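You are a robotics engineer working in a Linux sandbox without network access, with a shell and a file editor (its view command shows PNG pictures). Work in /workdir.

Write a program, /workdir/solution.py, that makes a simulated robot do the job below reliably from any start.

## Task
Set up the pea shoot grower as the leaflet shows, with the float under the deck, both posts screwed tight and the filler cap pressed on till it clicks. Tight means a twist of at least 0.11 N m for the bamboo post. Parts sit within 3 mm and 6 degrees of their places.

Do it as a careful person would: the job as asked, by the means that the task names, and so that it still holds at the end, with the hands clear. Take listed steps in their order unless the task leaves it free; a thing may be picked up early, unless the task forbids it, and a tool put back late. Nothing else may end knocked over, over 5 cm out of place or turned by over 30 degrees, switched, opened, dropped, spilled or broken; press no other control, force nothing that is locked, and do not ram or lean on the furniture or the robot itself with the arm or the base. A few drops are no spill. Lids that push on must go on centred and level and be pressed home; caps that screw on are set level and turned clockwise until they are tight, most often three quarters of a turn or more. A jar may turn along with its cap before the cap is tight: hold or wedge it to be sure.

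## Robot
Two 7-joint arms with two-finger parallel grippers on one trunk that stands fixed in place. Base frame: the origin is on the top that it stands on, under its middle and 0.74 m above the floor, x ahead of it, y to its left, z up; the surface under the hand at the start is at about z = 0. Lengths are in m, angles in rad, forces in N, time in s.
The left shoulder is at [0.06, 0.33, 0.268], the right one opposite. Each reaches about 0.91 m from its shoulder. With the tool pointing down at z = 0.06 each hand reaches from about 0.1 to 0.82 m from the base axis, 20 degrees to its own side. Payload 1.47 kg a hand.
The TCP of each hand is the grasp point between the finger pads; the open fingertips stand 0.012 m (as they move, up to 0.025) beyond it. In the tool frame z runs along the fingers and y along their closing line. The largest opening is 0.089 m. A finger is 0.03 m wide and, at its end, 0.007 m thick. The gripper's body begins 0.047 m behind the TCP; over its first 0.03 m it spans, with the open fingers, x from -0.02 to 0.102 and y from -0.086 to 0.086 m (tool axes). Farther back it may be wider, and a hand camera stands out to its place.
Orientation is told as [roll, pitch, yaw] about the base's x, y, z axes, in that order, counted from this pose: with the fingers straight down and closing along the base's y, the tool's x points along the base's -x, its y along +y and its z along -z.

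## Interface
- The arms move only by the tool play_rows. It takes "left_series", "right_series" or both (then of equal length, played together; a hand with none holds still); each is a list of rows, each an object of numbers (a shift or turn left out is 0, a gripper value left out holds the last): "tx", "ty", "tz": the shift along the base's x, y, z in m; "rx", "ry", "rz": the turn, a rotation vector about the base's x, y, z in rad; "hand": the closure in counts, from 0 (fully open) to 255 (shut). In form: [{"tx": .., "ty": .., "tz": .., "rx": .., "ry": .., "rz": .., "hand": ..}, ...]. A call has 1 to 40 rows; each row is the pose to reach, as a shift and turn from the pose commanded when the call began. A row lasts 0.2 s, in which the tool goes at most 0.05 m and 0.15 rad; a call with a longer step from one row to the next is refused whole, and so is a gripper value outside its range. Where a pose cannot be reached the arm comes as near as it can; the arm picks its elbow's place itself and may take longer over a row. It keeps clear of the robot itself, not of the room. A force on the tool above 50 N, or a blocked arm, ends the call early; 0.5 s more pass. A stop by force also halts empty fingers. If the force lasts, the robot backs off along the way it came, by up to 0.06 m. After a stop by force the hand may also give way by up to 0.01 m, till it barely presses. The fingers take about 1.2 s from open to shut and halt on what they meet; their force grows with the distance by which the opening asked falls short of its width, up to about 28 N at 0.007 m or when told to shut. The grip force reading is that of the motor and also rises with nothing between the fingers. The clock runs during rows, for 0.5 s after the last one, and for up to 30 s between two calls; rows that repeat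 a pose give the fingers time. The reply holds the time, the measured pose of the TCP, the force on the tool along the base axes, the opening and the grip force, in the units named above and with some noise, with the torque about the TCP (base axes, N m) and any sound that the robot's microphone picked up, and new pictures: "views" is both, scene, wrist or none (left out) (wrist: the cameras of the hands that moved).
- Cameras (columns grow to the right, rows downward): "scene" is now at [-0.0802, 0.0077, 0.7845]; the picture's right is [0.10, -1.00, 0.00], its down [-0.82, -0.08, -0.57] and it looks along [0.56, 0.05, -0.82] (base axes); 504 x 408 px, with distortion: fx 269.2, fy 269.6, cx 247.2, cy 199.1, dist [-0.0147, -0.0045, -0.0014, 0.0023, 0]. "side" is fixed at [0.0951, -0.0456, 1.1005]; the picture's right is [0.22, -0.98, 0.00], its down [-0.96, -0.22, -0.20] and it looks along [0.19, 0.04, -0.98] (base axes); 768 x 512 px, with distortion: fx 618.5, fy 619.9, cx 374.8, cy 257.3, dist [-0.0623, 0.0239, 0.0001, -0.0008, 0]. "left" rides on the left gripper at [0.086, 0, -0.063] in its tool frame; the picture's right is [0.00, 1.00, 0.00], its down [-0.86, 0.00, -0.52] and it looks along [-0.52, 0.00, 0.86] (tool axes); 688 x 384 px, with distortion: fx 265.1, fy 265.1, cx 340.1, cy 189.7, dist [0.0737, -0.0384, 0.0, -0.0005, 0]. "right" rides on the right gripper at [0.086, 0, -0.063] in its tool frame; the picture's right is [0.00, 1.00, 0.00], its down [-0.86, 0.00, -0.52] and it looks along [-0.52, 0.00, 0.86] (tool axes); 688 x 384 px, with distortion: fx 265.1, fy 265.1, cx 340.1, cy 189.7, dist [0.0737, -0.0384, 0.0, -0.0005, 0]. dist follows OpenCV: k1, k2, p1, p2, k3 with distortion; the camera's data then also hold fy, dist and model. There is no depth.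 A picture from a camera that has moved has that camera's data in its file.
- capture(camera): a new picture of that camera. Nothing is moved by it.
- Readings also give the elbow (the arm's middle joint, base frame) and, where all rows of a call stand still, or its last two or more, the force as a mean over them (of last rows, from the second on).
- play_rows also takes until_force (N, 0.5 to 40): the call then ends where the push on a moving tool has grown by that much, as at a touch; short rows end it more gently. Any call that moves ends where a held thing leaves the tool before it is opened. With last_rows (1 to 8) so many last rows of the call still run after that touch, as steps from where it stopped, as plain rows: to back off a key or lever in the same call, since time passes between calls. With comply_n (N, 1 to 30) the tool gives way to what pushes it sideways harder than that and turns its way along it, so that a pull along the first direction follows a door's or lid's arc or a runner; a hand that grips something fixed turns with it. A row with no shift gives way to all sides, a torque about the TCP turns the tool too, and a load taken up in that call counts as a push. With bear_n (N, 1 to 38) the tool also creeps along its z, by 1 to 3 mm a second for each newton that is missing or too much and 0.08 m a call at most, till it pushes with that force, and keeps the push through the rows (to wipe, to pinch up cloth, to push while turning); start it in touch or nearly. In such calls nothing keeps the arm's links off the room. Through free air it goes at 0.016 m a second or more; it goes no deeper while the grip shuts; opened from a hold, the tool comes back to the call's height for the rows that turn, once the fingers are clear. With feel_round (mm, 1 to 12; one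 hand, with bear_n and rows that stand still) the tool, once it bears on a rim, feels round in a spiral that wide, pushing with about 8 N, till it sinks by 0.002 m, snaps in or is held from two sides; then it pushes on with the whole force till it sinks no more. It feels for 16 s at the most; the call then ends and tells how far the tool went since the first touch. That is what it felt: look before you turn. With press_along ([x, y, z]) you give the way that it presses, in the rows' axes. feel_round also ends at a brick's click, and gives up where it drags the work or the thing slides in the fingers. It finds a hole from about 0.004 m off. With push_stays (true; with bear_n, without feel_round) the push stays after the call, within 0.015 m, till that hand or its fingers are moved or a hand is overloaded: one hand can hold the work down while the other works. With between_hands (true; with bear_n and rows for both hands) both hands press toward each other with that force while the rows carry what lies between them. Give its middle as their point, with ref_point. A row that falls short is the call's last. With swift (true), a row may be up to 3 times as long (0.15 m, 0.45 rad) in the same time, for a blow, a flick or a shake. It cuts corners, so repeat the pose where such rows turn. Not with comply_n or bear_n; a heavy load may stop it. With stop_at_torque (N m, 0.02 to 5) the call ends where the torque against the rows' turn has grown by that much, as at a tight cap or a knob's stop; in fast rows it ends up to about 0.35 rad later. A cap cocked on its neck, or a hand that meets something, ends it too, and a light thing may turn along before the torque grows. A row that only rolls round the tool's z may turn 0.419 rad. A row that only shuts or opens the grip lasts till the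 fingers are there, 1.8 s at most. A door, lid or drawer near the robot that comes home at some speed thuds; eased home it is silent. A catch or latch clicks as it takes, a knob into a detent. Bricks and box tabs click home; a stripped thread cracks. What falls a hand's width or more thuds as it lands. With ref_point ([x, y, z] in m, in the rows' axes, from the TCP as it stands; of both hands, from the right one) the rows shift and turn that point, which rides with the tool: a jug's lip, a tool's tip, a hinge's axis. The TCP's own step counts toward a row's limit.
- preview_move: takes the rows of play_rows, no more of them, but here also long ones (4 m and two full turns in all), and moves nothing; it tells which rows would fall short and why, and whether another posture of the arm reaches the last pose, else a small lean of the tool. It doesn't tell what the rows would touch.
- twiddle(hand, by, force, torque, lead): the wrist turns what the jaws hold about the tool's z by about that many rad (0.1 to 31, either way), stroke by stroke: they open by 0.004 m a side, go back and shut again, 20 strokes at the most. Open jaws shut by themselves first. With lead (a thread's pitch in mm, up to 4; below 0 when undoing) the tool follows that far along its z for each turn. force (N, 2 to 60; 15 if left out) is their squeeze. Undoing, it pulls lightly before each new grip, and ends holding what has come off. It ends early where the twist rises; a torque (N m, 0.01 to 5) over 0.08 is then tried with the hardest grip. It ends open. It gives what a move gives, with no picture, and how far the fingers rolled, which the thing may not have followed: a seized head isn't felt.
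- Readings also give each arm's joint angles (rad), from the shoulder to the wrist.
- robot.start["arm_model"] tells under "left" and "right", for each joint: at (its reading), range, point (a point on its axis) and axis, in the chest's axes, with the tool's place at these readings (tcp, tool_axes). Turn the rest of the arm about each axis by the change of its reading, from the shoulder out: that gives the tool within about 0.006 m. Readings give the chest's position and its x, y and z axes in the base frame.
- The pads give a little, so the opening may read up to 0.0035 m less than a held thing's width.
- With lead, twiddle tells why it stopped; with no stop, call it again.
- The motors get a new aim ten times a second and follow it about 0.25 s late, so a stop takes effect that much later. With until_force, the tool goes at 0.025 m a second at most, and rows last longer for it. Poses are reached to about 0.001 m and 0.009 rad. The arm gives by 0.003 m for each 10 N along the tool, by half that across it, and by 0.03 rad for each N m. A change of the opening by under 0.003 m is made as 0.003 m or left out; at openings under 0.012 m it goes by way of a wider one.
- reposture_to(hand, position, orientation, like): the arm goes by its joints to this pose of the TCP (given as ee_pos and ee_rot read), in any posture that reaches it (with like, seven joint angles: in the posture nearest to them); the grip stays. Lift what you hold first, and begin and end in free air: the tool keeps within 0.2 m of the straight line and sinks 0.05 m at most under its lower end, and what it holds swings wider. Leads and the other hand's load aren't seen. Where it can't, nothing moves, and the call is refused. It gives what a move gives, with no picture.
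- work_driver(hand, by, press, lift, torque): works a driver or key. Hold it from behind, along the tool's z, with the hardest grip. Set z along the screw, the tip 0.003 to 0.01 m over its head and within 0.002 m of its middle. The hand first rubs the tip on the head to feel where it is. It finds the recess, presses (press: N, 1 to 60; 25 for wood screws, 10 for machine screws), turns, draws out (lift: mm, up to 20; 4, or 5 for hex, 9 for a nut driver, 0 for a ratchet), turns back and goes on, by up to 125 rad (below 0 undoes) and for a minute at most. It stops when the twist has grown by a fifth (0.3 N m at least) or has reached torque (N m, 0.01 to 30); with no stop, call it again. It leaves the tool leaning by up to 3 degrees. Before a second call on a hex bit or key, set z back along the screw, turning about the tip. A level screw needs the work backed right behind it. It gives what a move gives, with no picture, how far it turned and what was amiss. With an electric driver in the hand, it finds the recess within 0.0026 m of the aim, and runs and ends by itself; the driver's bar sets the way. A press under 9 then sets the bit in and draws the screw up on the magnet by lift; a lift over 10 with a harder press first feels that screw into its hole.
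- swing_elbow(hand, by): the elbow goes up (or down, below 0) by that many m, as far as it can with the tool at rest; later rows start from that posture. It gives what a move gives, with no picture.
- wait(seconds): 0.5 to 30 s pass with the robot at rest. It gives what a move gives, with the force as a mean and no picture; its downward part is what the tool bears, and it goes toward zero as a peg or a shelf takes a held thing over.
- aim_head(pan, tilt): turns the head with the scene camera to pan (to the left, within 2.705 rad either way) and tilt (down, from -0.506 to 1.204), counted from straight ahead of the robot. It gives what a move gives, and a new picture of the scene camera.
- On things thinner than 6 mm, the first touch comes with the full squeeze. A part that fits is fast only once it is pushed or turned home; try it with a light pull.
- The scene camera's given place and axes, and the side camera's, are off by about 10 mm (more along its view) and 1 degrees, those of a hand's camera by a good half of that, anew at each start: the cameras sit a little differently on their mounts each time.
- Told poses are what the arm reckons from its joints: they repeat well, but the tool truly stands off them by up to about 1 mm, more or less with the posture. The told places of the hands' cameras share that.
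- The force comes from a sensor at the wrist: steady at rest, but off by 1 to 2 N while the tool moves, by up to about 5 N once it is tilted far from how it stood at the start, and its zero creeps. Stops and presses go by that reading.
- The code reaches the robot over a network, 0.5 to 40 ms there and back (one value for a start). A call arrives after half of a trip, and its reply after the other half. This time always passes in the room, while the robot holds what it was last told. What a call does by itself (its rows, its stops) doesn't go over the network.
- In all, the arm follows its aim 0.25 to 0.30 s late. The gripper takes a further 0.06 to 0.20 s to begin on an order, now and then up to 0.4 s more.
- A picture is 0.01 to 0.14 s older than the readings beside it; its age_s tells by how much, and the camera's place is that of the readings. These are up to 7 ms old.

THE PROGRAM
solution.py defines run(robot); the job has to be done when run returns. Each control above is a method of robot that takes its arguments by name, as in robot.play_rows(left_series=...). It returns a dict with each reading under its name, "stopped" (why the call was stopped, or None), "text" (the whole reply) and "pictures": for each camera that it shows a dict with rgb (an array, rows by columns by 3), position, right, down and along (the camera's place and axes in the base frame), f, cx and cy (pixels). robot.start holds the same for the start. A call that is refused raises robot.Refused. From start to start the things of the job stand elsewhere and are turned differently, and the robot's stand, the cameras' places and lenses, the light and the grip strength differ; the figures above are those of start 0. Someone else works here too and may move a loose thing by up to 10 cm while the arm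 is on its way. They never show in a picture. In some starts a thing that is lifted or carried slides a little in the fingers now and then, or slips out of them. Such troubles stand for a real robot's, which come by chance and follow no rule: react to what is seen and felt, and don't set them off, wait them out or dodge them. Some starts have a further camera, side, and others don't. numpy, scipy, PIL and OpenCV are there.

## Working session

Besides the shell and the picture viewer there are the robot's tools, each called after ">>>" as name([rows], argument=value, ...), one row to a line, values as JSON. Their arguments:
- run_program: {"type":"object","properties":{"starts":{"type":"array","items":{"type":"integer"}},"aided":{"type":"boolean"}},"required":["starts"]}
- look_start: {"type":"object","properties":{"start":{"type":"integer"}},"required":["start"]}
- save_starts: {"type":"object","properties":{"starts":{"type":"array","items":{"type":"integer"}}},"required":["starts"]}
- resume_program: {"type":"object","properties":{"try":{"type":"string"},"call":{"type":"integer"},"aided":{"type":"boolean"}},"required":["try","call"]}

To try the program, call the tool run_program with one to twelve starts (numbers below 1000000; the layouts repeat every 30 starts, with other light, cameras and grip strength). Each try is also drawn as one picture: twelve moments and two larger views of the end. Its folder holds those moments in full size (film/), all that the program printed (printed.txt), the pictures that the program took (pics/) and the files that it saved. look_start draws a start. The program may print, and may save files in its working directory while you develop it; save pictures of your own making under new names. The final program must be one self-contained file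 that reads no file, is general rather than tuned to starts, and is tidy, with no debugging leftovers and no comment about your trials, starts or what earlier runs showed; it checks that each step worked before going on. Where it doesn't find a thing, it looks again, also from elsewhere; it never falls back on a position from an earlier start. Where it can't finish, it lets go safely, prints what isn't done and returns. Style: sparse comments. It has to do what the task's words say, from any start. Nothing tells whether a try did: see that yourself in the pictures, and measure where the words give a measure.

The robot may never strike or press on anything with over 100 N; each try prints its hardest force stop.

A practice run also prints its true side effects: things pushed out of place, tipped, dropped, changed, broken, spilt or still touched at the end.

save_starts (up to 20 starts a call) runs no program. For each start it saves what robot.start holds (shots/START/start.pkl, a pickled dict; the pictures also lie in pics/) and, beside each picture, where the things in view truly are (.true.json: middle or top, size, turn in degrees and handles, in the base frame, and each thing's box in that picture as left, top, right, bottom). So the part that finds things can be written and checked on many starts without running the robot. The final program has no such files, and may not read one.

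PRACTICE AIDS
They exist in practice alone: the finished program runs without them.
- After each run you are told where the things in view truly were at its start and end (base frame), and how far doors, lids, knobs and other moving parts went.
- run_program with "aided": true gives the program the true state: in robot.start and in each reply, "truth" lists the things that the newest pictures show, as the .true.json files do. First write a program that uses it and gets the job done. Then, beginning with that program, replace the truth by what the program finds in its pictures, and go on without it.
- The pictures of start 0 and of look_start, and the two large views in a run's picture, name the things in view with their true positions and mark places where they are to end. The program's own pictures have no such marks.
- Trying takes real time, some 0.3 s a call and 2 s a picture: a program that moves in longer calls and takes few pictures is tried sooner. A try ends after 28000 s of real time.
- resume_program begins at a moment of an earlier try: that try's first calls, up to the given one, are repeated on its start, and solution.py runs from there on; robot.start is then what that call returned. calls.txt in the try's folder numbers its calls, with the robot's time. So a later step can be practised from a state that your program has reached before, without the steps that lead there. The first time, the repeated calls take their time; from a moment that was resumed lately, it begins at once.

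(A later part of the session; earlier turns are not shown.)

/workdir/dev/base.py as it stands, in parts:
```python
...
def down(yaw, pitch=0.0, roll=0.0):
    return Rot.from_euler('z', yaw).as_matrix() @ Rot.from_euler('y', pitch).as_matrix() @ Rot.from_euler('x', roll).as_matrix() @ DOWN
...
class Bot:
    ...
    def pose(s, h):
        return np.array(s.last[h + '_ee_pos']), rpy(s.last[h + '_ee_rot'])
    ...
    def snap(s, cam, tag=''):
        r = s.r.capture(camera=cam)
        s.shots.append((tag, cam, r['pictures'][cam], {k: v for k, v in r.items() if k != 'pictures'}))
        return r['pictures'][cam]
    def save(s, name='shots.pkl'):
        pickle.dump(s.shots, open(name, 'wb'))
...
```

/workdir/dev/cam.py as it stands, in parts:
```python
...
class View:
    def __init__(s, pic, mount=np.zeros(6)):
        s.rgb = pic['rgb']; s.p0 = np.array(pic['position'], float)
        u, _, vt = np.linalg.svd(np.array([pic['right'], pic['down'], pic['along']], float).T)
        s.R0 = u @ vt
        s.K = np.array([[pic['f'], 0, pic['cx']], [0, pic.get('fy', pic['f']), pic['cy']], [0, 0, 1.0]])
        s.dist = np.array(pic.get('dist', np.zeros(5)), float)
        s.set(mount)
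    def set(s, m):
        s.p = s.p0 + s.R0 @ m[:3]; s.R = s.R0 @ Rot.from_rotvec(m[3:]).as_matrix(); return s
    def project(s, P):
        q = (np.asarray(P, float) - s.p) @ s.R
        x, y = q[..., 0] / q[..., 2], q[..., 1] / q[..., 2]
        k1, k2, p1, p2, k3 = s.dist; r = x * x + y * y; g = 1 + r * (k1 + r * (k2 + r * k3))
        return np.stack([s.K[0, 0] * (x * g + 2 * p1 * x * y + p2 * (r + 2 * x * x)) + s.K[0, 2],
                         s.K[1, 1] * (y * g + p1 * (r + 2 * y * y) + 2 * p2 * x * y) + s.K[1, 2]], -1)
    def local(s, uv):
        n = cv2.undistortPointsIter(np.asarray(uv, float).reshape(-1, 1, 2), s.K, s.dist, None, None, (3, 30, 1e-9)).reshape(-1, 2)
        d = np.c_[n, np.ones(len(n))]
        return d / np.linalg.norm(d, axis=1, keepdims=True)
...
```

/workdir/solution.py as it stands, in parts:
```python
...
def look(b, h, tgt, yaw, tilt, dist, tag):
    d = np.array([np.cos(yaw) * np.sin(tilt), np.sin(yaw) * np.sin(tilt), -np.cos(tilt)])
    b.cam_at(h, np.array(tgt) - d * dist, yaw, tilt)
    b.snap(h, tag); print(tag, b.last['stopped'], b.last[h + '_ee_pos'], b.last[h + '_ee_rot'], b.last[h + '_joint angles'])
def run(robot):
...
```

View /workdir/tmp/a.png

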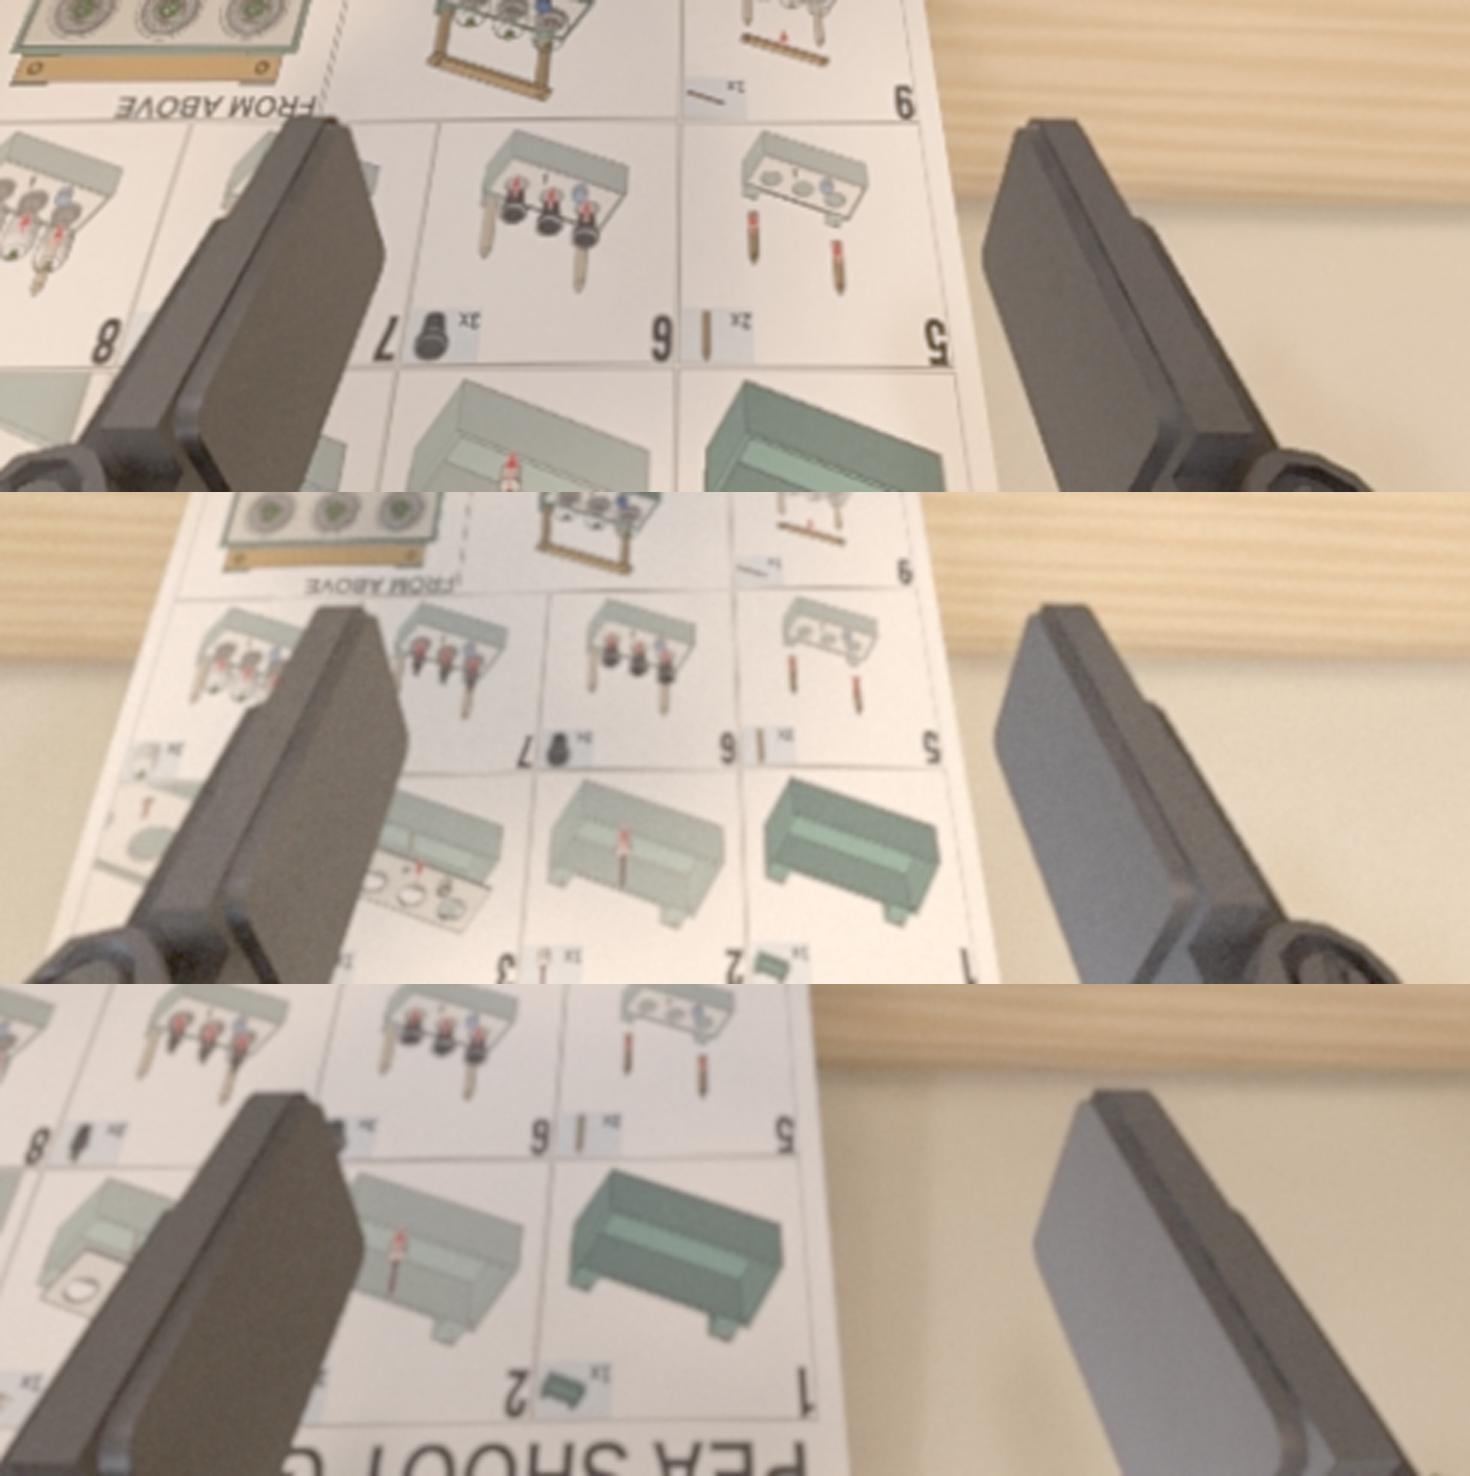

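```bash
cd /workdir; cat dev/base.py > solution.py; cat >> solution.py <<'EOF'
def lean(yaw, fwd):
    return Rot.from_euler('y', -fwd).as_matrix() @ down(yaw)
def go(b, h, pos, R, hand=None):
    rows = b.rows(h, pos, R, hand=hand)
    b.last = b.r.play_rows(**{h + '_series': rows + rows[-1:] * 2})
def run(robot):
    b = Bot(robot)
    for h, s in (('left', 1), ('right', -1)):
        p, R = b.pose(h)
        if b.last[h + '_joint angles'][6] > 0:
            b.last = robot.reposture_to(hand=h, position=[0.36, 0.36 * s, 0.33], orientation=[0, 0, 0.6 * s], like=[0, -0.4, 0, 2.1, 0, 1.4, -2.5])
            print('repost', b.last[h + '_joint angles'], b.last[h + '_ee_pos'], b.last['t'])
        else:
            go(b, h, [0.36, 0.36 * s, 0.33], down(0.6 * s))
    for h, s in (('left', 1), ('right', -1)):
        go(b, h, [0.36, 0.30 * s, 0.30], down(1.57 * s, 0.4)); b.snap(h, 'over')
        go(b, h, [0.33, 0.02 * s, 0.30], down(0, 0.4)); b.snap(h, 'trough')
        for k, (p, yaw, fwd) in enumerate([((0.44, 0.12, 0.28), 0, 0.2), ((0.46, 0.12, 0.21), -0.3, -0.05), ((0.44, -0.06, 0.21), 0.2, 0.45),
                            ((0.46, -0.04, 0.26), 0.9, 0.1), ((0.47, 0.0, 0.22), 1.57, 0.5), ((0.46, 0.1, 0.28), 2.2, 0.6),
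                            ((0.46, 0.03, 0.22), 2.7, 0.8), ((0.44, -0.08, 0.28), 1.2, 0.4), ((0.42, 0.04, 0.2), 0.0, 0.0)]):
            go(b, h, [p[0], p[1] * s, p[2]], lean(yaw * s, fwd)); b.snap(h, 'cal')
            print(h, k, b.last['stopped'], b.last[h + '_ee_pos'], b.last[h + '_ee_rot'], b.last[h + '_joint angles'])
        go(b, h, [0.42, 0.04 * s, 0.28], lean(0, 0.0))
        for i in range(3):
            q = b.snap(h, 'rep'); print(q['position'], q['right'], q['along'], b.shots[-1][3][h + '_ee_pos'], b.shots[-1][3][h + '_ee_rot'])
        for c in (60, 120, 170, 215, 255):
            b.last = robot.play_rows(**{h + '_series': [{'hand': c}]}); b.snap(h, 'fing'); print(c, b.last[h + '_width'], b.shots[-1][3][h + '_width'], b.last[h + '_gripper_force'], b.last['t'])
        go(b, h, [0.36, 0.40 * s, 0.33], down(0.6 * s), hand=0)
    print(robot.preview_move(left_series=b.rows('left', [0.19, 0.33, 0.07], down(3.14))))
    b.save()
EOF
```

```text
(no output)
```

>>> run_program(starts=[0,19,24])

```text
start 0: the program crashed; ended at 31 s after 26 calls; force stops 0; side effects: none; picture: runs/005_start0/film.png
truly, at the start (base frame, m): grower trough middle [0.33, 0.02, 0.043], turned -85.0 degrees; water float middle [0.251, 0.321, 0.045], turned -84.0 degrees; pot deck middle [0.446, 0.377, 0.031], turned -84.0 degrees; plant pot middle [0.351, -0.2, 0.032], turned -87.0 degrees; seedling middle [0.246, -0.206, 0.041], turned -87.0 degrees; seedling dome middle [0.456, -0.195, 0.043], turned -87.0 degrees; plant pot middle [0.318, -0.279, 0.032], turned -31.0 degrees; seedling middle [0.251, -0.29, 0.041], turned -87.0 degrees; seedling dome middle [0.46, -0.28, 0.043], turned -87.0 degrees; plant pot middle [0.36, -0.37, 0.032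], turned -87.0 degrees; seedling middle [0.255, -0.375, 0.041], turned -87.0 degrees; seedling dome middle [0.465, -0.365, 0.043], turned -87.0 degrees; bamboo rail middle [0.342, 0.366, 0.018], turned -84.0 degrees; filler cap middle [0.258, 0.262, 0.012], turned -84.0 degrees; bamboo post middle [0.238, 0.451, 0.07], turned -84.0 degrees; bamboo post middle [0.244, 0.386, 0.07], turned -84.0 degrees
truly, at the end (base frame, m): grower trough middle [0.33, 0.02, 0.043], turned -85.0 degrees; water float middle [0.251, 0.321, 0.045], turned -84.0 degrees; pot deck middle [0.446, 0.377, 0.031], turned -84.0 degrees; plant pot middle [0.351, -0.2, 0.032], turned -87.0 degrees; seedling middle [0.246, -0.206, 0.041], turned -87.0 degrees; seedling dome middle [0.456, -0.195, 0.043], turned -87.0 degrees; plant pot middle [0.318, -0.279, 0.032], turned -31.0 degrees; seedling middle [0.251, -0.29, 0.041], turned -87.0 degrees; seedling dome middle [0.46, -0.28, 0.043], turned -87.0 degrees; plant pot middle [0.36, -0.37, 0.032], turned -87.0 degrees; seedling middle [0.255, -0.375, 0.041], turned -87.0 degrees; seedling dome middle [0.465, -0.365, 0.043], turned -87.0 degrees; bamboo rail middle [0.342, 0.366, 0.018], turned -84.0 degrees; filler cap middle [0.258, 0.262, 0.012], turned -84.0 degrees; bamboo post middle [0.238, 0.451, 0.07], turned -84.0 degrees; bamboo post middle [0.244, 0.386, 0.07], turned -84.0 degrees
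left 0 None [0.4397, 0.1201, 0.2801] [-0.002, -0.197, 0.002] [0.675, -0.279, -0.112, 2.224, -0.157, 1.031, -2.505]
left 1 None [0.4602, 0.1202, 0.2101] [-0.012, 0.042, -0.3] [0.686, -0.01, -0.211, 2.098, 0.019, 1.094, -2.976]
left 2 None [0.4401, -0.0605, 0.2105] [-0.1, -0.438, 0.22] [0.878, 0.094, 0.023, 2.086, -0.529, 0.738, -1.688]
left 3 None [0.4595, -0.0398, 0.2597] [-0.075, -0.061, 0.902] [0.784, 0.178, -0.01, 1.749, -0.073, 1.147, -1.44]
left 4 None [0.4702, -0.0005, 0.2199] [-0.499, 0.002, 1.569] [0.808, -0.01, -0.037, 2.21, -0.579, 0.651, -0.386]
left 5 None [0.4602, 0.1006, 0.2793] [-0.51, 0.338, 2.11] [0.749, -0.367, -0.112, 2.44, -0.654, 0.661, 0.133]
left 6 None [0.4602, 0.0299, 0.2208] [-0.412, 0.705, 2.548] [0.583, -0.138, 0.178, 2.417, -1.173, 0.541, 1.276]
left 7 None [0.44, -0.0798, 0.2799] [-0.372, -0.139, 1.227] [0.761, 0.094, 0.176, 1.873, -0.405, 0.972, -0.81]
left 8 None [0.42, 0.0397, 0.1998] [0.0, 0.0, 0.002] [0.602, 0.005, 0.077, 2.117, 0.0, 1.018, -2.461]
Traceback (most recent call last):
  File "solution.py", line 63, in run
    q = b.snap(h, 'rep'); print(q['position'], q['right'], q['along'], b.shots[-1][3][h + '_ee_pos'], b.shots[-1][3][h + '_ee_rot'])
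                                                                       ~~~~~~~~~~~~~~^^^^^^^^^^^^^^^
KeyError: 'left_ee_pos'

start 19: the program crashed; ended at 36 s after 26 calls; force stops 0; side effects: none; picture: runs/005_start19/film.png
truly, at the start (base frame, m): grower trough middle [0.307, 0.172, 0.043], turned -3.0 degrees; water float middle [0.199, 0.412, 0.045], turned -93.0 degrees; pot deck middle [0.4, 0.436, 0.031], turned -93.0 degrees; plant pot middle [0.293, -0.096, 0.032], turned -86.0 degrees; seedling middle [0.188, -0.102, 0.041], turned -86.0 degrees; seedling dome middle [0.397, -0.089, 0.043], turned -86.0 degrees; plant pot middle [0.322, -0.165, 0.032], turned 84.0 degrees; seedling middle [0.193, -0.187, 0.041], turned -86.0 degrees; seedling dome middle [0.403, -0.174, 0.043], turned -86.0 degrees; plant pot middle [0.303, -0.265, 0.032], turned -86.0 degrees; seedling middle [0.198, -0.272, 0.041], turned -86.0 degrees; seedling dome middle [0.408, -0.259, 0.043], turned -86.0 degrees; bamboo rail middle [0.295, 0.441, 0.018], turned -93.0 degrees; filler cap middle [0.195, 0.352, 0.012], turned -93.0 degrees; bamboo post middle [0.206, 0.542, 0.07], turned -93.0 degrees; bamboo post middle [0.202, 0.477, 0.07], turned -93.0 degrees
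truly, at the end (base frame, m): grower trough middle [0.307, 0.172, 0.043], turned -3.0 degrees; water float middle [0.199, 0.412, 0.045], turned -93.0 degrees; pot deck middle [0.4, 0.436, 0.031], turned -93.0 degrees; plant pot middle [0.293, -0.096, 0.032], turned -86.0 degrees; seedling middle [0.188, -0.102, 0.041], turned -86.0 degrees; seedling dome middle [0.397, -0.089, 0.043], turned -86.0 degrees; plant pot middle [0.322, -0.165, 0.032], turned 84.0 degrees; seedling middle [0.193, -0.187, 0.041], turned -86.0 degrees; seedling dome middle [0.403, -0.174, 0.043], turned -86.0 degrees; plant pot middle [0.303, -0.265, 0.032], turned -86.0 degrees; seedling middle [0.198, -0.272, 0.041], turned -86.0 degrees; seedling dome middle [0.408, -0.259, 0.043], turned -86.0 degrees; bamboo rail middle [0.295, 0.441, 0.018], turned -93.0 degrees; filler cap middle [0.195, 0.352, 0.012], turned -93.0 degrees; bamboo post middle [0.206, 0.542, 0.07], turned -93.0 degrees; bamboo post middle [0.202, 0.477, 0.07], turned -93.0 degrees
repost [0.229, -0.628, -0.232, 2.288, -0.138, 1.47, -2.491] [0.3598, 0.3595, 0.3304] 5.8
left 0 None [0.4402, 0.1204, 0.2797] [0.0, -0.195, -0.002] [0.494, -0.276, 0.052, 2.225, -0.101, 1.026, -2.553]
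left 1 None [0.4601, 0.1202, 0.2103] [-0.018, 0.045, -0.302] [0.503, -0.009, -0.031, 2.096, 0.028, 1.096, -2.985]
left 2 None [0.4394, -0.0611, 0.2103] [-0.092, -0.443, 0.222] [0.714, 0.099, 0.197, 2.079, -0.56, 0.757, -1.662]
left 3 None [0.4605, -0.0391, 0.2595] [-0.076, -0.061, 0.901] [0.627, 0.18, 0.159, 1.749, -0.106, 1.147, -1.422]
left 4 None [0.47, -0.0004, 0.2197] [-0.499, 0.005, 1.566] [0.642, -0.012, 0.126, 2.213, -0.574, 0.644, -0.393]
left 5 None [0.4595, 0.1003, 0.2799] [-0.508, 0.333, 2.119] [0.534, -0.365, 0.089, 2.443, -0.546, 0.637, 0.065]
left 6 None [0.4607, 0.0297, 0.2203] [-0.41, 0.707, 2.546] [0.298, -0.152, 0.45, 2.423, -1.136, 0.503, 1.258]
left 7 None [0.4393, -0.0796, 0.28] [-0.379, -0.141, 1.222] [0.532, 0.096, 0.417, 1.878, -0.44, 0.974, -0.791]
left 8 None [0.4201, 0.0402, 0.2005] [0.0, 0.0, 0.004] [0.372, 0.005, 0.307, 2.117, -0.002, 1.019, -2.459]
Traceback (most recent call last):
  File "solution.py", line 63, in run
    q = b.snap(h, 'rep'); print(q['position'], q['right'], q['along'], b.shots[-1][3][h + '_ee_pos'], b.shots[-1][3][h + '_ee_rot'])
                                                                       ~~~~~~~~~~~~~~^^^^^^^^^^^^^^^
KeyError: 'left_ee_pos'

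start 24: the program crashed; ended at 31 s after 26 calls; force stops 0; side effects: none; picture: runs/005_start24/film.png
truly, at the start (base frame, m): grower trough middle [0.277, 0.05, 0.043], turned 172.0 degrees; water float middle [0.194, 0.286, 0.045], turned -90.0 degrees; pot deck middle [0.394, 0.32, 0.031], turned -90.0 degrees; plant pot middle [0.311, -0.214, 0.032], turned -92.0 degrees; seedling middle [0.206, -0.21, 0.041], turned -92.0 degrees; seedling dome middle [0.416, -0.218, 0.043], turned -92.0 degrees; plant pot middle [0.308, -0.299, 0.032], turned -92.0 degrees; seedling middle [0.203, -0.295, 0.041], turned -92.0 degrees; seedling dome middle [0.413, -0.303, 0.043], turned -92.0 degrees; plant pot middle [0.304, -0.384, 0.032], turned -92.0 degrees; seedling middle [0.199, -0.38, 0.041], turned -92.0 degrees; seedling dome middle [0.409, -0.388, 0.043], turned -92.0 degrees; bamboo rail middle [0.289, 0.32, 0.018], turned -90.0 degrees; filler cap middle [0.194, 0.226, 0.012], turned -90.0 degrees; bamboo post middle [0.194, 0.416, 0.07], turned -90.0 degrees; bamboo post middle [0.194, 0.351, 0.07], turned -90.0 degrees
truly, at the end (base frame, m): grower trough middle [0.277, 0.05, 0.043], turned 172.0 degrees; water float middle [0.194, 0.286, 0.045], turned -90.0 degrees; pot deck middle [0.394, 0.32, 0.031], turned -90.0 degrees; plant pot middle [0.311, -0.214, 0.032], turned -92.0 degrees; seedling middle [0.206, -0.21, 0.041], turned -92.0 degrees; seedling dome middle [0.416, -0.218, 0.043], turned -92.0 degrees; plant pot middle [0.308, -0.299, 0.032], turned -92.0 degrees; seedling middle [0.203, -0.295, 0.041], turned -92.0 degrees; seedling dome middle [0.413, -0.303, 0.043], turned -92.0 degrees; plant pot middle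 [0.304, -0.384, 0.032], turned -92.0 degrees; seedling middle [0.199, -0.38, 0.041], turned -92.0 degrees; seedling dome middle [0.409, -0.388, 0.043], turned -92.0 degrees; bamboo rail middle [0.289, 0.32, 0.018], turned -90.0 degrees; filler cap middle [0.194, 0.226, 0.012], turned -90.0 degrees; bamboo post middle [0.194, 0.416, 0.07], turned -90.0 degrees; bamboo post middle [0.194, 0.351, 0.07], turned -90.0 degrees
left 0 None [0.4397, 0.12, 0.2803] [-0.002, -0.199, 0.002] [1.087, -0.314, -0.478, 2.218, -0.295, 1.058, -2.395]
left 1 None [0.4608, 0.1199, 0.2104] [-0.014, 0.049, -0.302] [1.124, -0.005, -0.651, 2.089, 0.023, 1.103, -2.981]
left 2 None [0.4391, -0.06, 0.2094] [-0.1, -0.443, 0.223] [1.286, 0.099, -0.394, 2.096, -0.482, 0.719, -1.712]
left 3 None [0.4599, -0.0403, 0.2604] [-0.075, -0.061, 0.902] [1.232, 0.202, -0.504, 1.745, 0.035, 1.147, -1.515]
left 4 None [0.4704, 0.0, 0.2197] [-0.496, 0.002, 1.569] [1.297, -0.01, -0.525, 2.208, -0.581, 0.656, -0.387]
left 5 None [0.46, 0.1006, 0.28] [-0.506, 0.34, 2.112] [1.159, -0.41, -0.475, 2.417, -0.838, 0.766, 0.262]
left 6 None [0.4597, 0.0295, 0.2198] [-0.414, 0.704, 2.543] [1.052, -0.138, -0.271, 2.41, -1.232, 0.597, 1.306]
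left 7 None [0.4405, -0.08, 0.2802] [-0.377, -0.143, 1.229] [1.178, 0.096, -0.257, 1.874, -0.363, 0.958, -0.836]
left 8 None [0.4203, 0.0404, 0.2001] [-0.005, 0.0, -0.002] [1.005, 0.003, -0.33, 2.122, 0.007, 1.014, -2.473]
Traceback (most recent call last):
  File "solution.py", line 63, in run
    q = b.snap(h, 'rep'); print(q['position'], q['right'], q['along'], b.shots[-1][3][h + '_ee_pos'], b.shots[-1][3][h + '_ee_rot'])
                                                                       ~~~~~~~~~~~~~~^^^^^^^^^^^^^^^
KeyError: 'left_ee_pos'
```

```bash
cd /workdir; python3 - <<'EOF'
import re
s=open('dev/base.py').read()
s=s.replace("{k: v for k, v in r.items() if k != 'pictures'}","{k: v for k, v in s.last.items() if k != 'pictures'}")
s=s.replace("DOWN =","_f = None\ndef print(*a):\n    global _f\n    _f = _f or open('log.txt', 'w')\n    _f.write(' '.join(map(str, a)) + '\\n'); _f.flush()\nDOWN =",1)
open('dev/base.py','w').write(s)
t=open('solution.py').read()
t=t[t.index('def lean('):]
open('solution.py','w').write(s+t)
EOF
```

```text
(no output)
```

>>> run_program(starts=[0,7,24])

```text
start 0: the program ran to its end; ended at 76 s after 77 calls; force stops 0; side effects: none; picture: runs/006_start0/film.png
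truly, at the start (base frame, m): grower trough middle [0.33, 0.02, 0.043], turned -85.0 degrees; water float middle [0.251, 0.321, 0.045], turned -84.0 degrees; pot deck middle [0.446, 0.377, 0.031], turned -84.0 degrees; plant pot middle [0.351, -0.2, 0.032], turned -87.0 degrees; seedling middle [0.246, -0.206, 0.041], turned -87.0 degrees; seedling dome middle [0.456, -0.195, 0.043], turned -87.0 degrees; plant pot middle [0.318, -0.279, 0.032], turned -31.0 degrees; seedling middle [0.251, -0.29, 0.041], turned -87.0 degrees; seedling dome middle [0.46, -0.28, 0.043], turned -87.0 degrees; plant pot middle [0.36, -0.37, 0.032], turned -87.0 degrees; seedling middle [0.255, -0.375, 0.041], turned -87.0 degrees; seedling dome middle [0.465, -0.365, 0.043], turned -87.0 degrees; bamboo rail middle [0.342, 0.366, 0.018], turned -84.0 degrees; filler cap middle [0.258, 0.262, 0.012], turned -84.0 degrees; bamboo post middle [0.238, 0.451, 0.07], turned -84.0 degrees; bamboo post middle [0.244, 0.386, 0.07], turned -84.0 degrees
truly, at the end (base frame, m): grower trough middle [0.33, 0.02, 0.043], turned -85.0 degrees; water float middle [0.251, 0.321, 0.045], turned -84.0 degrees; pot deck middle [0.446, 0.377, 0.031], turned -84.0 degrees; plant pot middle [0.351, -0.2, 0.032], turned -87.0 degrees; seedling middle [0.246, -0.206, 0.041], turned -87.0 degrees; seedling dome middle [0.456, -0.195, 0.043], turned -87.0 degrees; plant pot middle [0.318, -0.279, 0.032], turned -31.0 degrees; seedling middle [0.251, -0.29, 0.041], turned -87.0 degrees; seedling dome middle [0.46, -0.28, 0.043], turned -87.0 degrees; plant pot middle [0.36, -0.37, 0.032], turned -87.0 degrees; seedling middle [0.255, -0.375, 0.041], turned -87.0 degrees; seedling dome middle [0.465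, -0.365, 0.043], turned -87.0 degrees; bamboo rail middle [0.342, 0.366, 0.018], turned -84.0 degrees; filler cap middle [0.258, 0.262, 0.012], turned -84.0 degrees; bamboo post middle [0.238, 0.451, 0.07], turned -84.0 degrees; bamboo post middle [0.244, 0.386, 0.07], turned -84.0 degrees

start 7: the program ran to its end; ended at 82 s after 77 calls; force stops 0; side effects: none; picture: runs/006_start7/film.png
truly, at the start (base frame, m): grower trough middle [0.307, -0.093, 0.043], turned -22.0 degrees; water float middle [0.196, 0.232, 0.045], turned -93.0 degrees; pot deck middle [0.398, 0.256, 0.031], turned -93.0 degrees; plant pot middle [0.298, -0.294, 0.032], turned -93.0 degrees; seedling middle [0.193, -0.289, 0.041], turned -93.0 degrees; seedling dome middle [0.403, -0.3, 0.043], turned -93.0 degrees; plant pot middle [0.254, -0.367, 0.032], turned 80.0 degrees; seedling middle [0.188, -0.374, 0.041], turned -93.0 degrees; seedling dome middle [0.398, -0.385, 0.043], turned -93.0 degrees; plant pot middle [0.289, -0.464, 0.032], turned -93.0 degrees; seedling middle [0.184, -0.458, 0.041], turned -93.0 degrees; seedling dome middle [0.394, -0.47, 0.043], turned -93.0 degrees; bamboo rail middle [0.293, 0.262, 0.018], turned -93.0 degrees; filler cap middle [0.193, 0.172, 0.012], turned -93.0 degrees; bamboo post middle [0.203, 0.362, 0.07], turned -93.0 degrees; bamboo post middle [0.2, 0.297, 0.07], turned -93.0 degrees
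truly, at the end (base frame, m): grower trough middle [0.307, -0.093, 0.043], turned -22.0 degrees; water float middle [0.196, 0.232, 0.045], turned -93.0 degrees; pot deck middle [0.398, 0.256, 0.031], turned -93.0 degrees; plant pot middle [0.298, -0.294, 0.032], turned -93.0 degrees; seedling middle [0.193, -0.289, 0.041], turned -93.0 degrees; seedling dome middle [0.403, -0.3, 0.043], turned -93.0 degrees; plant pot middle [0.254, -0.367, 0.032], turned 80.0 degrees; seedling middle [0.188, -0.374, 0.041], turned -93.0 degrees; seedling dome middle [0.398, -0.385, 0.043], turned -93.0 degrees; plant pot middle [0.289, -0.464, 0.032], turned -93.0 degrees; seedling middle [0.184, -0.458, 0.041], turned -93.0 degrees; seedling dome middle [0.394, -0.47, 0.043], turned -93.0 degrees; bamboo rail middle [0.293, 0.262, 0.018], turned -93.0 degrees; filler cap middle [0.193, 0.172, 0.012], turned -93.0 degrees; bamboo post middle [0.203, 0.362, 0.07], turned -93.0 degrees; bamboo post middle [0.2, 0.297, 0.07], turned -93.0 degrees

start 24: the program ran to its end; ended at 76 s after 77 calls; force stops 0; side effects: none; picture: runs/006_start24/film.png
truly, at the start (base frame, m): grower trough middle [0.277, 0.05, 0.043], turned 172.0 degrees; water float middle [0.194, 0.286, 0.045], turned -90.0 degrees; pot deck middle [0.394, 0.32, 0.031], turned -90.0 degrees; plant pot middle [0.311, -0.214, 0.032], turned -92.0 degrees; seedling middle [0.206, -0.21, 0.041], turned -92.0 degrees; seedling dome middle [0.416, -0.218, 0.043], turned -92.0 degrees; plant pot middle [0.308, -0.299, 0.032], turned -92.0 degrees; seedling middle [0.203, -0.295, 0.041], turned -92.0 degrees; seedling dome middle [0.413, -0.303, 0.043], turned -92.0 degrees; plant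 pot middle [0.304, -0.384, 0.032], turned -92.0 degrees; seedling middle [0.199, -0.38, 0.041], turned -92.0 degrees; seedling dome middle [0.409, -0.388, 0.043], turned -92.0 degrees; bamboo rail middle [0.289, 0.32, 0.018], turned -90.0 degrees; filler cap middle [0.194, 0.226, 0.012], turned -90.0 degrees; bamboo post middle [0.194, 0.416, 0.07], turned -90.0 degrees; bamboo post middle [0.194, 0.351, 0.07], turned -90.0 degrees
truly, at the end (base frame, m): grower trough middle [0.277, 0.05, 0.043], turned 172.0 degrees; water float middle [0.194, 0.286, 0.045], turned -90.0 degrees; pot deck middle [0.394, 0.32, 0.031], turned -90.0 degrees; plant pot middle [0.311, -0.214, 0.032], turned -92.0 degrees; seedling middle [0.206, -0.21, 0.041], turned -92.0 degrees; seedling dome middle [0.416, -0.218, 0.043], turned -92.0 degrees; plant pot middle [0.308, -0.299, 0.032], turned -92.0 degrees; seedling middle [0.203, -0.295, 0.041], turned -92.0 degrees; seedling dome middle [0.413, -0.303, 0.043], turned -92.0 degrees; plant pot middle [0.304, -0.384, 0.032], turned -92.0 degrees; seedling middle [0.199, -0.38, 0.041], turned -92.0 degrees; seedling dome middle [0.409, -0.388, 0.043], turned -92.0 degrees; bamboo rail middle [0.289, 0.32, 0.018], turned -90.0 degrees; filler cap middle [0.194, 0.226, 0.012], turned -90.0 degrees; bamboo post middle [0.194, 0.416, 0.07], turned -90.0 degrees; bamboo post middle [0.194, 0.351, 0.07], turned -90.0 degrees
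```

```bash
cd /workdir; tail -27 runs/006_start24/log.txt | cut -c1-900 | tail -10; cat > dev/ba2.py <<'EOF'
import sys; sys.path.insert(0,'dev')
from cam import *
sift=cv2.SIFT_create(contrastThreshold=0.012, enable_precise_upscale=True)
def matches(V):
    F=[sift.detectAndCompute(cv2.cvtColor(v.rgb,cv2.COLOR_RGB2GRAY),None) for v in V]
    bf=cv2.BFMatcher(); pairs=[]
    for i in range(len(V)):
        for j in range(i+1,len(V)):
            m=[a for a,b in bf.knnMatch(F[i][1],F[j][1],k=2) if a.distance<0.72*b.distance]
            if not m: continue
            a=np.array([F[i][0][k.queryIdx].pt for k in m]); b=np.array([F[j][0][k.trainIdx].pt for k in m])
            ok=np.linalg.norm(a-b,axis=1)>6
            if ok.sum()>3: pairs.append((i,j,V[i].local(a[ok]),V[j].local(b[ok])))
    return pairs
def solve(V,pairs,verbose=False):
    def res(m):
        for v in V: v.set(m)
        out=[]
        for i,j,a,b in pairs:
            a=a@V[i].R.T; b=b@V[j].R.T; t=V[j].p-V[i].p; t/=np.linalg.norm(t)
            na=np.cross(t,a); nb=np.cross(t,b)
            out.append(265*np.sum(na*b,1)/np.sqrt((na**2).sum(1)+(nb**2).sum(1)))
        return np.concatenate(out)
    m=np.zeros(6)
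    for sc in (3,1,0.4):
        r=least_squares(res,m,loss='cauchy',f_scale=sc,x_scale=0.01); m=r.x
    e=res(m); print(len(e),(abs(e)<1).sum(),'%.2f'%np.std(e[abs(e)<1.5]),np.round(m*1000,2), 'sd',np.round(1000*0.4*np.sqrt(np.diag(np.linalg.inv(r.jac.T@r.jac))),2))
    if verbose:
        k=0
        for i,j,a,b in pairs:
            x=e[k:k+len(a)];k+=len(a); g=x[abs(x)<2]
            if len(g)>12: print(i,j,len(g),np.round(np.median(g),2),end=' | ')
        print()
    return m
if __name__=='__main__':
  M={}
  for st in (0,7,24):
    shots=pickle.load(open(f'runs/006_start{st}/shots.pkl','rb'))
    for h in('left','right'):
        V=[View(s[2]) for s in shots if s[1]==h and s[0] in('cal','over','trough')]
        P=matches(V); print(st,h); M[st,h]=solve(V,P,st==0 and h=='left')
        for sub in ([2,4,6,8],[3,5,7,9,10],[2,3,4,5,6,7]):
            solve(V,[p for p in P if p[0] in sub and p[1] in sub])
  pickle.dump(M,open('tmp/mounts.pkl','wb'))
EOF
python3 dev/ba2.py
```

```text
right 8 None [0.4202, -0.0403, 0.1997] [0.003, 0.002, -0.004] [1.049, 0.007, -0.375, 2.119, 0.007, 1.018, -2.466]
[ 0.3333 -0.0396  0.3439] [-0.0055  1.     -0.0033] [ 0.5178  0.     -0.8555] [0.4204, -0.0401, 0.2806] [-0.003, 0.0, 0.004]
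[ 0.3333 -0.0396  0.3439] [-0.0055  1.     -0.0033] [ 0.5178  0.     -0.8555] [0.4204, -0.0401, 0.2806] [-0.003, 0.0, 0.004]
[ 0.3333 -0.0397  0.3439] [-0.0055  1.     -0.0033] [ 0.5177  0.     -0.8555] [0.4204, -0.0401, 0.2806] [-0.003, 0.0, 0.004]
60 0.0678 0.0678 0.0 67.9
120 0.0467 0.0467 0.1 69.3
170 0.0301 0.0301 0.0 70.4
215 0.0141 0.0141 0.0 72.0
255 0.0 0.0 22.8 72.9
{'stopped': None, 'text': 'left hand would fall short: row 18, 19 (row 18: joint 2, 4 at its end (1 is at the shoulder); short by 0.012 m and 0.087 rad; another posture of the arm reaches the last pose)', 'left hand would fall short': 'row 18, 19 (row 18: joint 2, 4 at its end (1 is at the shoulder); short by 0.012 m and 0.087 rad; another posture of the arm reaches the last pose)', 'pictures': {}}
0 left
7960 4986 0.38 [-1.24 -6.93 -8.61  4.33  4.64  4.46] sd [0.08 0.1  0.08 0.29 0.25 0.21]
0 2 14 -0.02 | 0 3 20 -0.06 | 0 4 25 -0.06 | 0 7 18 0.21 | 1 2 35 -0.19 | 1 3 27 -0.26 | 1 4 38 0.09 | 1 5 31 0.16 | 1 6 25 0.4 | 1 7 20 -0.04 | 1 8 17 0.4 | 1 9 21 0.1 | 1 10 59 -0.15 | 2 3 161 0.01 | 2 4 214 -0.06 | 2 5 188 -0.16 | 2 6 117 -0.04 | 2 7 141 -0.04 | 2 8 144 0.19 | 2 9 164 -0.22 | 2 10 123 -0.02 | 3 4 99 -0.1 | 3 5 48 -0.13 | 3 6 47 -0.04 | 3 7 53 0.12 | 3 8 48 0.11 | 3 9 29 -0.21 | 3 10 137 -0.13 | 4 5 186 -0.36 | 4 6 168 0.05 | 4 7 74 -0.03 | 4 8 128 0.0 | 4 9 229 -0.19 | 4 10 114 -0.0 | 5 6 233 0.09 | 5 7 84 0.15 | 5 8 202 0.14 | 5 9 346 -0.11 | 5 10 97 -0.19 | 6 7 104 -0.03 | 6 8 214 -0.12 | 6 9 212 -0.06 | 6 10 90 0.04 | 7 8 234 0.0 | 7 9 88 0.02 | 7 10 35 0.04 | 8 9 123 -0.17 | 8 10 90 0.2 | 9 10 72 -0.17 | 
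1325 952 0.35 [-0.88 -5.33 -9.91  8.    3.75  6.09] sd [0.19 0.26 0.27 0.73 0.59 0.56]
1539 954 0.33 [-1.12 -7.05 -8.24  5.89  4.64  8.23] sd [0.25 0.33 0.48 1.05 0.81 1.01]
2840 1833 0.38 [-1.01 -6.66 -8.36  5.6   4.09  4.43] sd [0.16 0.17 0.15 0.49 0.48 0.3 ]
0 right
6770 3881 0.35 [-1.46  4.26  5.08 -2.02 11.03  0.92] sd [0.08 0.08 0.08 0.23 0.26 0.23]
1063 687 0.32 [-1.62  4.41  4.07 -2.83 11.82 -3.43] sd [0.24 0.29 0.29 0.85 0.8  0.69]
1373 818 0.31 [-1.66  3.14  4.77 -5.39 12.26  2.8 ] sd [0.24 0.32 0.43 1.12 0.81 0.97]
2393 1443 0.34 [-1.7   3.93  5.21 -2.22 12.08 -0.29] sd [0.15 0.13 0.15 0.38 0.48 0.33]
7 left
7293 3761 0.37 [ 1.79  4.47  0.4   4.29 -8.8   3.52] sd [0.07 0.08 0.08 0.28 0.22 0.21]
1080 577 0.36 [ 1.9   4.87 -0.33  5.   -9.09  4.02] sd [0.17 0.28 0.29 0.88 0.61 0.66]
1411 747 0.37 [ 1.84  4.55  0.59  4.5  -9.42  2.78] sd [0.21 0.31 0.46 1.11 0.64 0.93]
2413 1247 0.37 [ 1.83  4.64  0.31  5.06 -8.71  3.68] sd [0.15 0.18 0.17 0.61 0.51 0.34]
7 right
6173 3518 0.36 [-1.23  1.98  3.65 -0.72 -3.67  8.19] sd [0.07 0.08 0.07 0.27 0.25 0.2 ]
862 527 0.33 [-1.49  2.21  3.3  -0.46 -2.74  7.33] sd [0.17 0.3  0.35 0.97 0.64 0.61]
1273 729 0.38 [-0.9   2.52  2.88  0.6  -3.68  8.62] sd [0.2  0.26 0.44 0.92 0.69 0.83]
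2097 1233 0.36 [-1.11  1.85  3.82 -1.19 -3.69  8.42] sd [0.15 0.16 0.14 0.54 0.49 0.33]
24 left
8618 4711 0.39 [ 2.69 -1.58 -6.37 -8.03  7.42  5.96] sd [0.07 0.08 0.07 0.26 0.23 0.19]
1226 720 0.37 [ 2.82 -1.12 -6.72 -6.53  6.71  5.52] sd [0.16 0.24 0.27 0.81 0.56 0.55]
1689 899 0.40 [ 2.75 -1.6  -7.33 -8.26  6.82  7.14] sd [0.23 0.31 0.39 1.09 0.81 0.83]
2911 1594 0.39 [ 2.74 -1.63 -6.48 -8.47  6.9   5.96] sd [0.13 0.15 0.14 0.52 0.43 0.3 ]
24 right
6702 3693 0.39 [-5.45 -0.5   7.   -7.93 -1.64 -4.3 ] sd [0.07 0.08 0.07 0.28 0.26 0.2 ]
979 627 0.38 [-5.08 -0.9   7.09 -9.29 -2.9  -4.2 ] sd [0.15 0.23 0.31 0.82 0.58 0.63]
1195 656 0.39 [-5.11 -0.74  6.88 -8.93 -3.08 -4.69] sd [0.26 0.35 0.45 1.31 0.89 0.96]
2245 1316 0.36 [-5.24 -0.55  7.12 -8.54 -2.63 -4.07] sd [0.14 0.17 0.13 0.61 0.5  0.31]
```

```bash
cd /workdir; cat > dev/rect.py <<'EOF'
import sys; sys.path.insert(0,'dev')
from cam import *
M=pickle.load(open('tmp/mounts.pkl','rb'))
def views(run,st):
    return [View(s[2],M[st,s[1]]) for s in pickle.load(open(f'runs/{run}/shots.pkl','rb'))]
def rect(v,o,ax,ay,xr,yr,res,grid=10,gamma=0.7):
    xs=np.arange(xr[0],xr[1],res); ys=np.arange(yr[1],yr[0],-res)
    P=np.array(o)+xs[None,:,None]*np.array(ax)/1000+ys[:,None,None]*np.array(ay)/1000
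    uv=v.project(P).astype(np.float32)
    im=cv2.remap(v.rgb,uv[...,0],uv[...,1],cv2.INTER_CUBIC)[:,:,::-1]
    im=np.ascontiguousarray((255*(im/255.)**gamma).astype(np.uint8)); ov=im.copy()
    for x in range(int(np.ceil(xr[0]/grid))*grid,xr[1],grid):
        u=int(round((x-xr[0])/res)); cv2.line(ov,(u,0),(u,9999),(0,0,255),1); cv2.putText(im,str(x),(u+1,10),0,0.35,(0,255,255),1)
    for y in range(int(np.ceil(yr[0]/grid))*grid,yr[1],grid):
        u=int(round((yr[1]-y)/res)); cv2.line(ov,(0,u),(9999,u),(0,0,255),1); cv2.putText(im,str(y),(0,u-1),0,0.35,(0,255,255),1)
    return cv2.addWeighted(im,0.75,ov,0.25,0)
def flat(v,c,yaw,z,xr,yr,res,**k):
    a=np.radians(yaw); return rect(v,[c[0],c[1],z],[np.cos(a),np.sin(a),0],[-np.sin(a),np.cos(a),0],xr,yr,res,**k)
def side(v,c,xr,zr,res,**k):
    d=np.array([c[0],c[1],0])-v.p*[1,1,0]; d/=np.linalg.norm(d)
    return rect(v,[c[0],c[1],0],[d[1],-d[0],0],[0,0,1],xr,zr,res,**k)
EOF
python3 -c "
import sys; sys.path.insert(0,'dev')
from rect import *
V=views('004_start0',0)
a=np.radians(-85); c=np.array([0.33,0.02])-0.015*np.array([-np.sin(a),np.cos(a)])
cv2.imwrite('tmp/a.png',np.vstack([np.hstack([flat(V[i],c,-85,0.072,(-140,140),(-70,100),0.3) for i in r]) for r in ((4,8),(7,9))]))
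"
```

```text
(no output)
```

View /workdir/tmp/a.png

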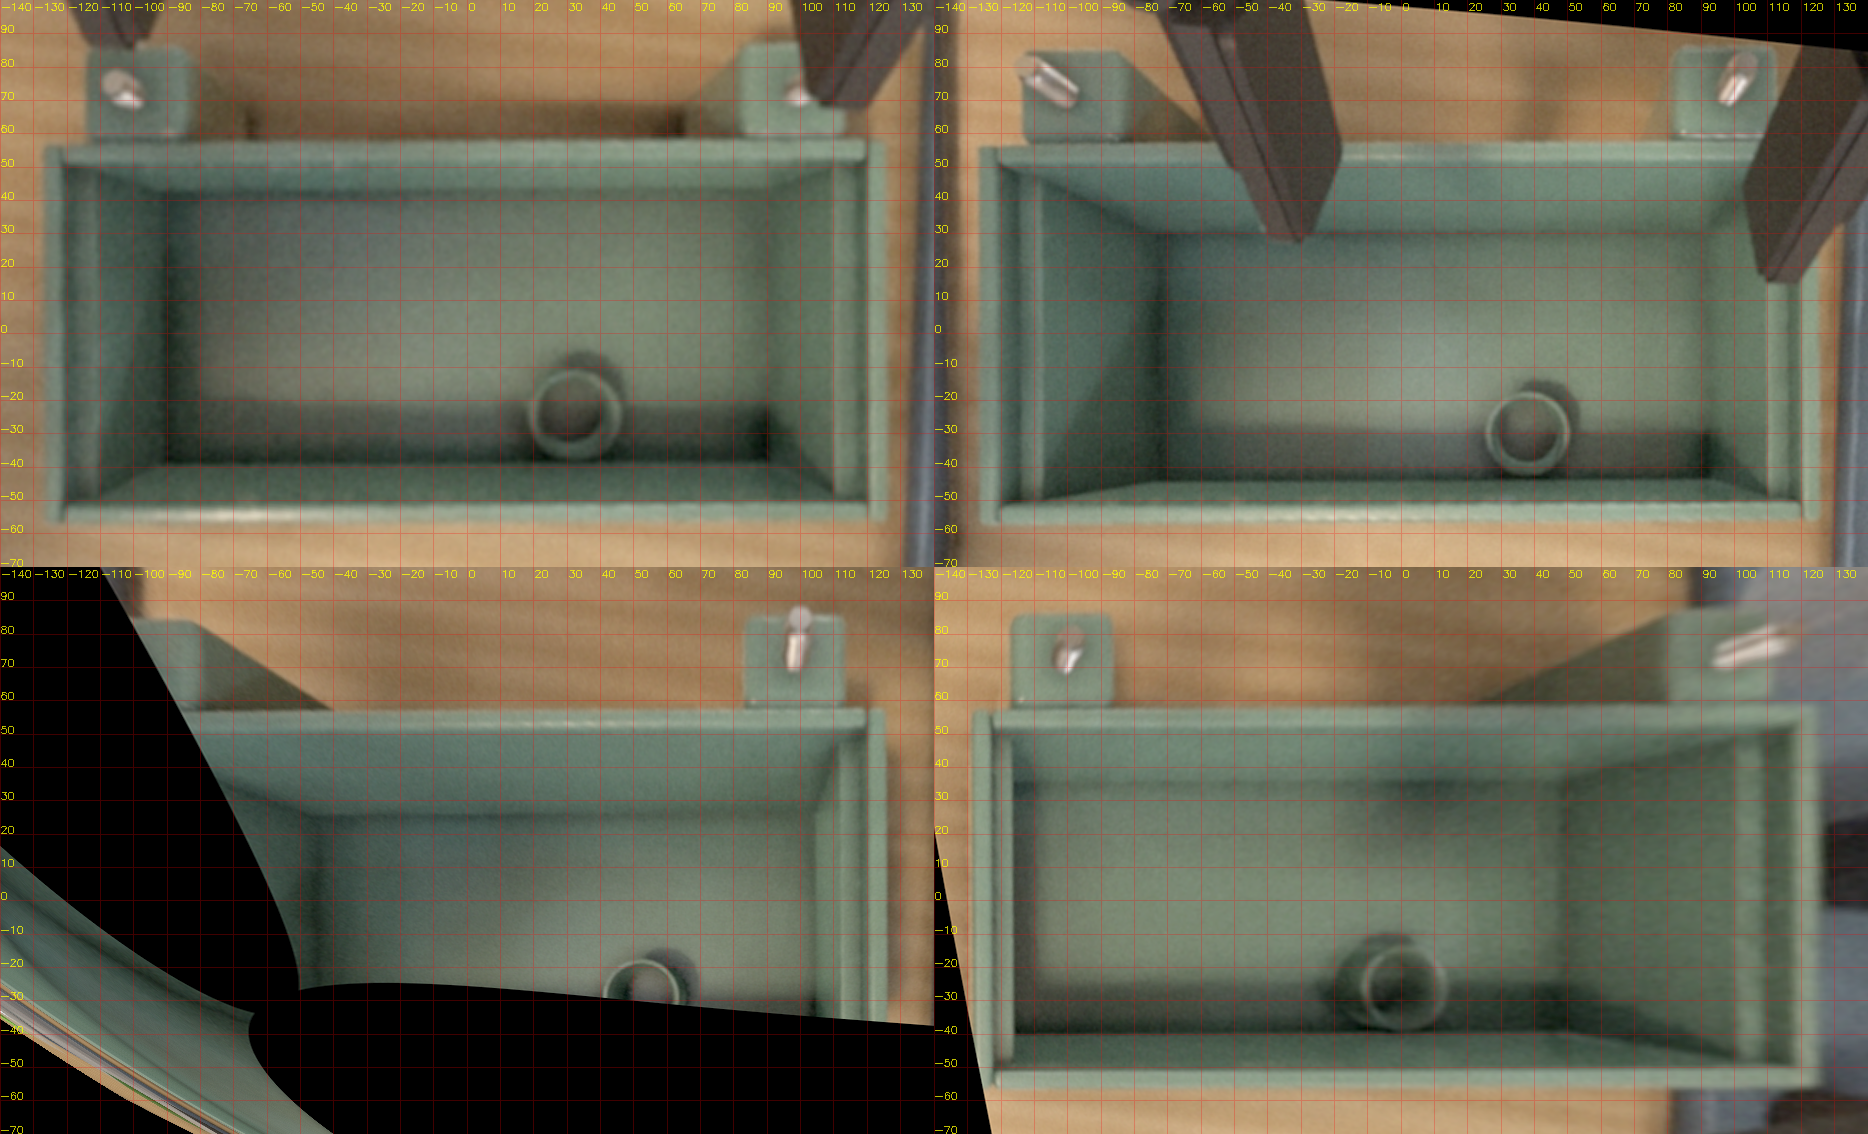

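```bash
cd /workdir; python3 -c "
import sys; sys.path.insert(0,'dev')
from rect import *
V=views('004_start0',0)
r=0.16
A=[side(V[13],(0.251,0.321),(-25,25),(-15,145),r,grid=5),side(V[13],(0.258,0.262),(-25,25),(-15,145),r,grid=5),side(V[13],(0.244,0.386),(-25,25),(-15,145),r,grid=5),
 side(V[17],(0.246,-0.206),(-25,25),(-15,145),r,grid=5),side(V[17],(0.351,-0.2),(-35,35),(-15,145),r,grid=5,gamma=0.5)]
cv2.imwrite('tmp/a.png',np.hstack(A))
A=[side(V[16],(0.46,-0.28),(-40,40),(-25,100),r,grid=5),side(V[18],(0.456,-0.195),(-40,40),(-25,100),r,grid=5),flat(V[14],(0.318,-0.279),0,0.06,(-35,35),(-62.5,62.5),r,grid=5,gamma=0.4),flat(V[10],(0.446,0.377),-84,0.042,(-60,-15),(-85,40),r,grid=5)]
h=min(a.shape[0] for a in A)
cv2.imwrite('tmp/b.png',np.hstack([a[:h] for a in A]))
" 2>&1 | tail -3; sed -i 's/range(int(np.ceil(xr\[0\]\/grid))\*grid,xr\[1\],grid)/range(int(np.ceil(xr[0]\/grid))*grid,int(xr[1]),grid)/; s/range(int(np.ceil(yr\[0\]\/grid))\*grid,yr\[1\],grid)/range(int(np.ceil(yr[0]\/grid))*grid,int(yr[1]),grid)/' dev/rect.py;  python3 -c "
import sys; sys.path.insert(0,'dev')
from rect import *
V=views('004_start0',0)
r=0.16
A=[side(V[16],(0.46,-0.28),(-40,40),(-25,100),r,grid=5),side(V[18],(0.456,-0.195),(-40,40),(-25,100),r,grid=5),flat(V[14],(0.318,-0.279),0,0.06,(-35,35),(-62.5,62.5),r,grid=5,gamma=0.4),flat(V[10],(0.446,0.377),-84,0.042,(-60,-15),(-85,40),r,grid=5)]
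h=min(a.shape[0] for a in A)
cv2.imwrite('tmp/b.png',np.hstack([a[:h] for a in A]))
"
```

```text
    for y in range(int(np.ceil(yr[0]/grid))*grid,yr[1],grid):
             ~~~~~^^^^^^^^^^^^^^^^^^^^^^^^^^^^^^^^^^^^^^^^^^
TypeError: 'float' object cannot be interpreted as an integer
```

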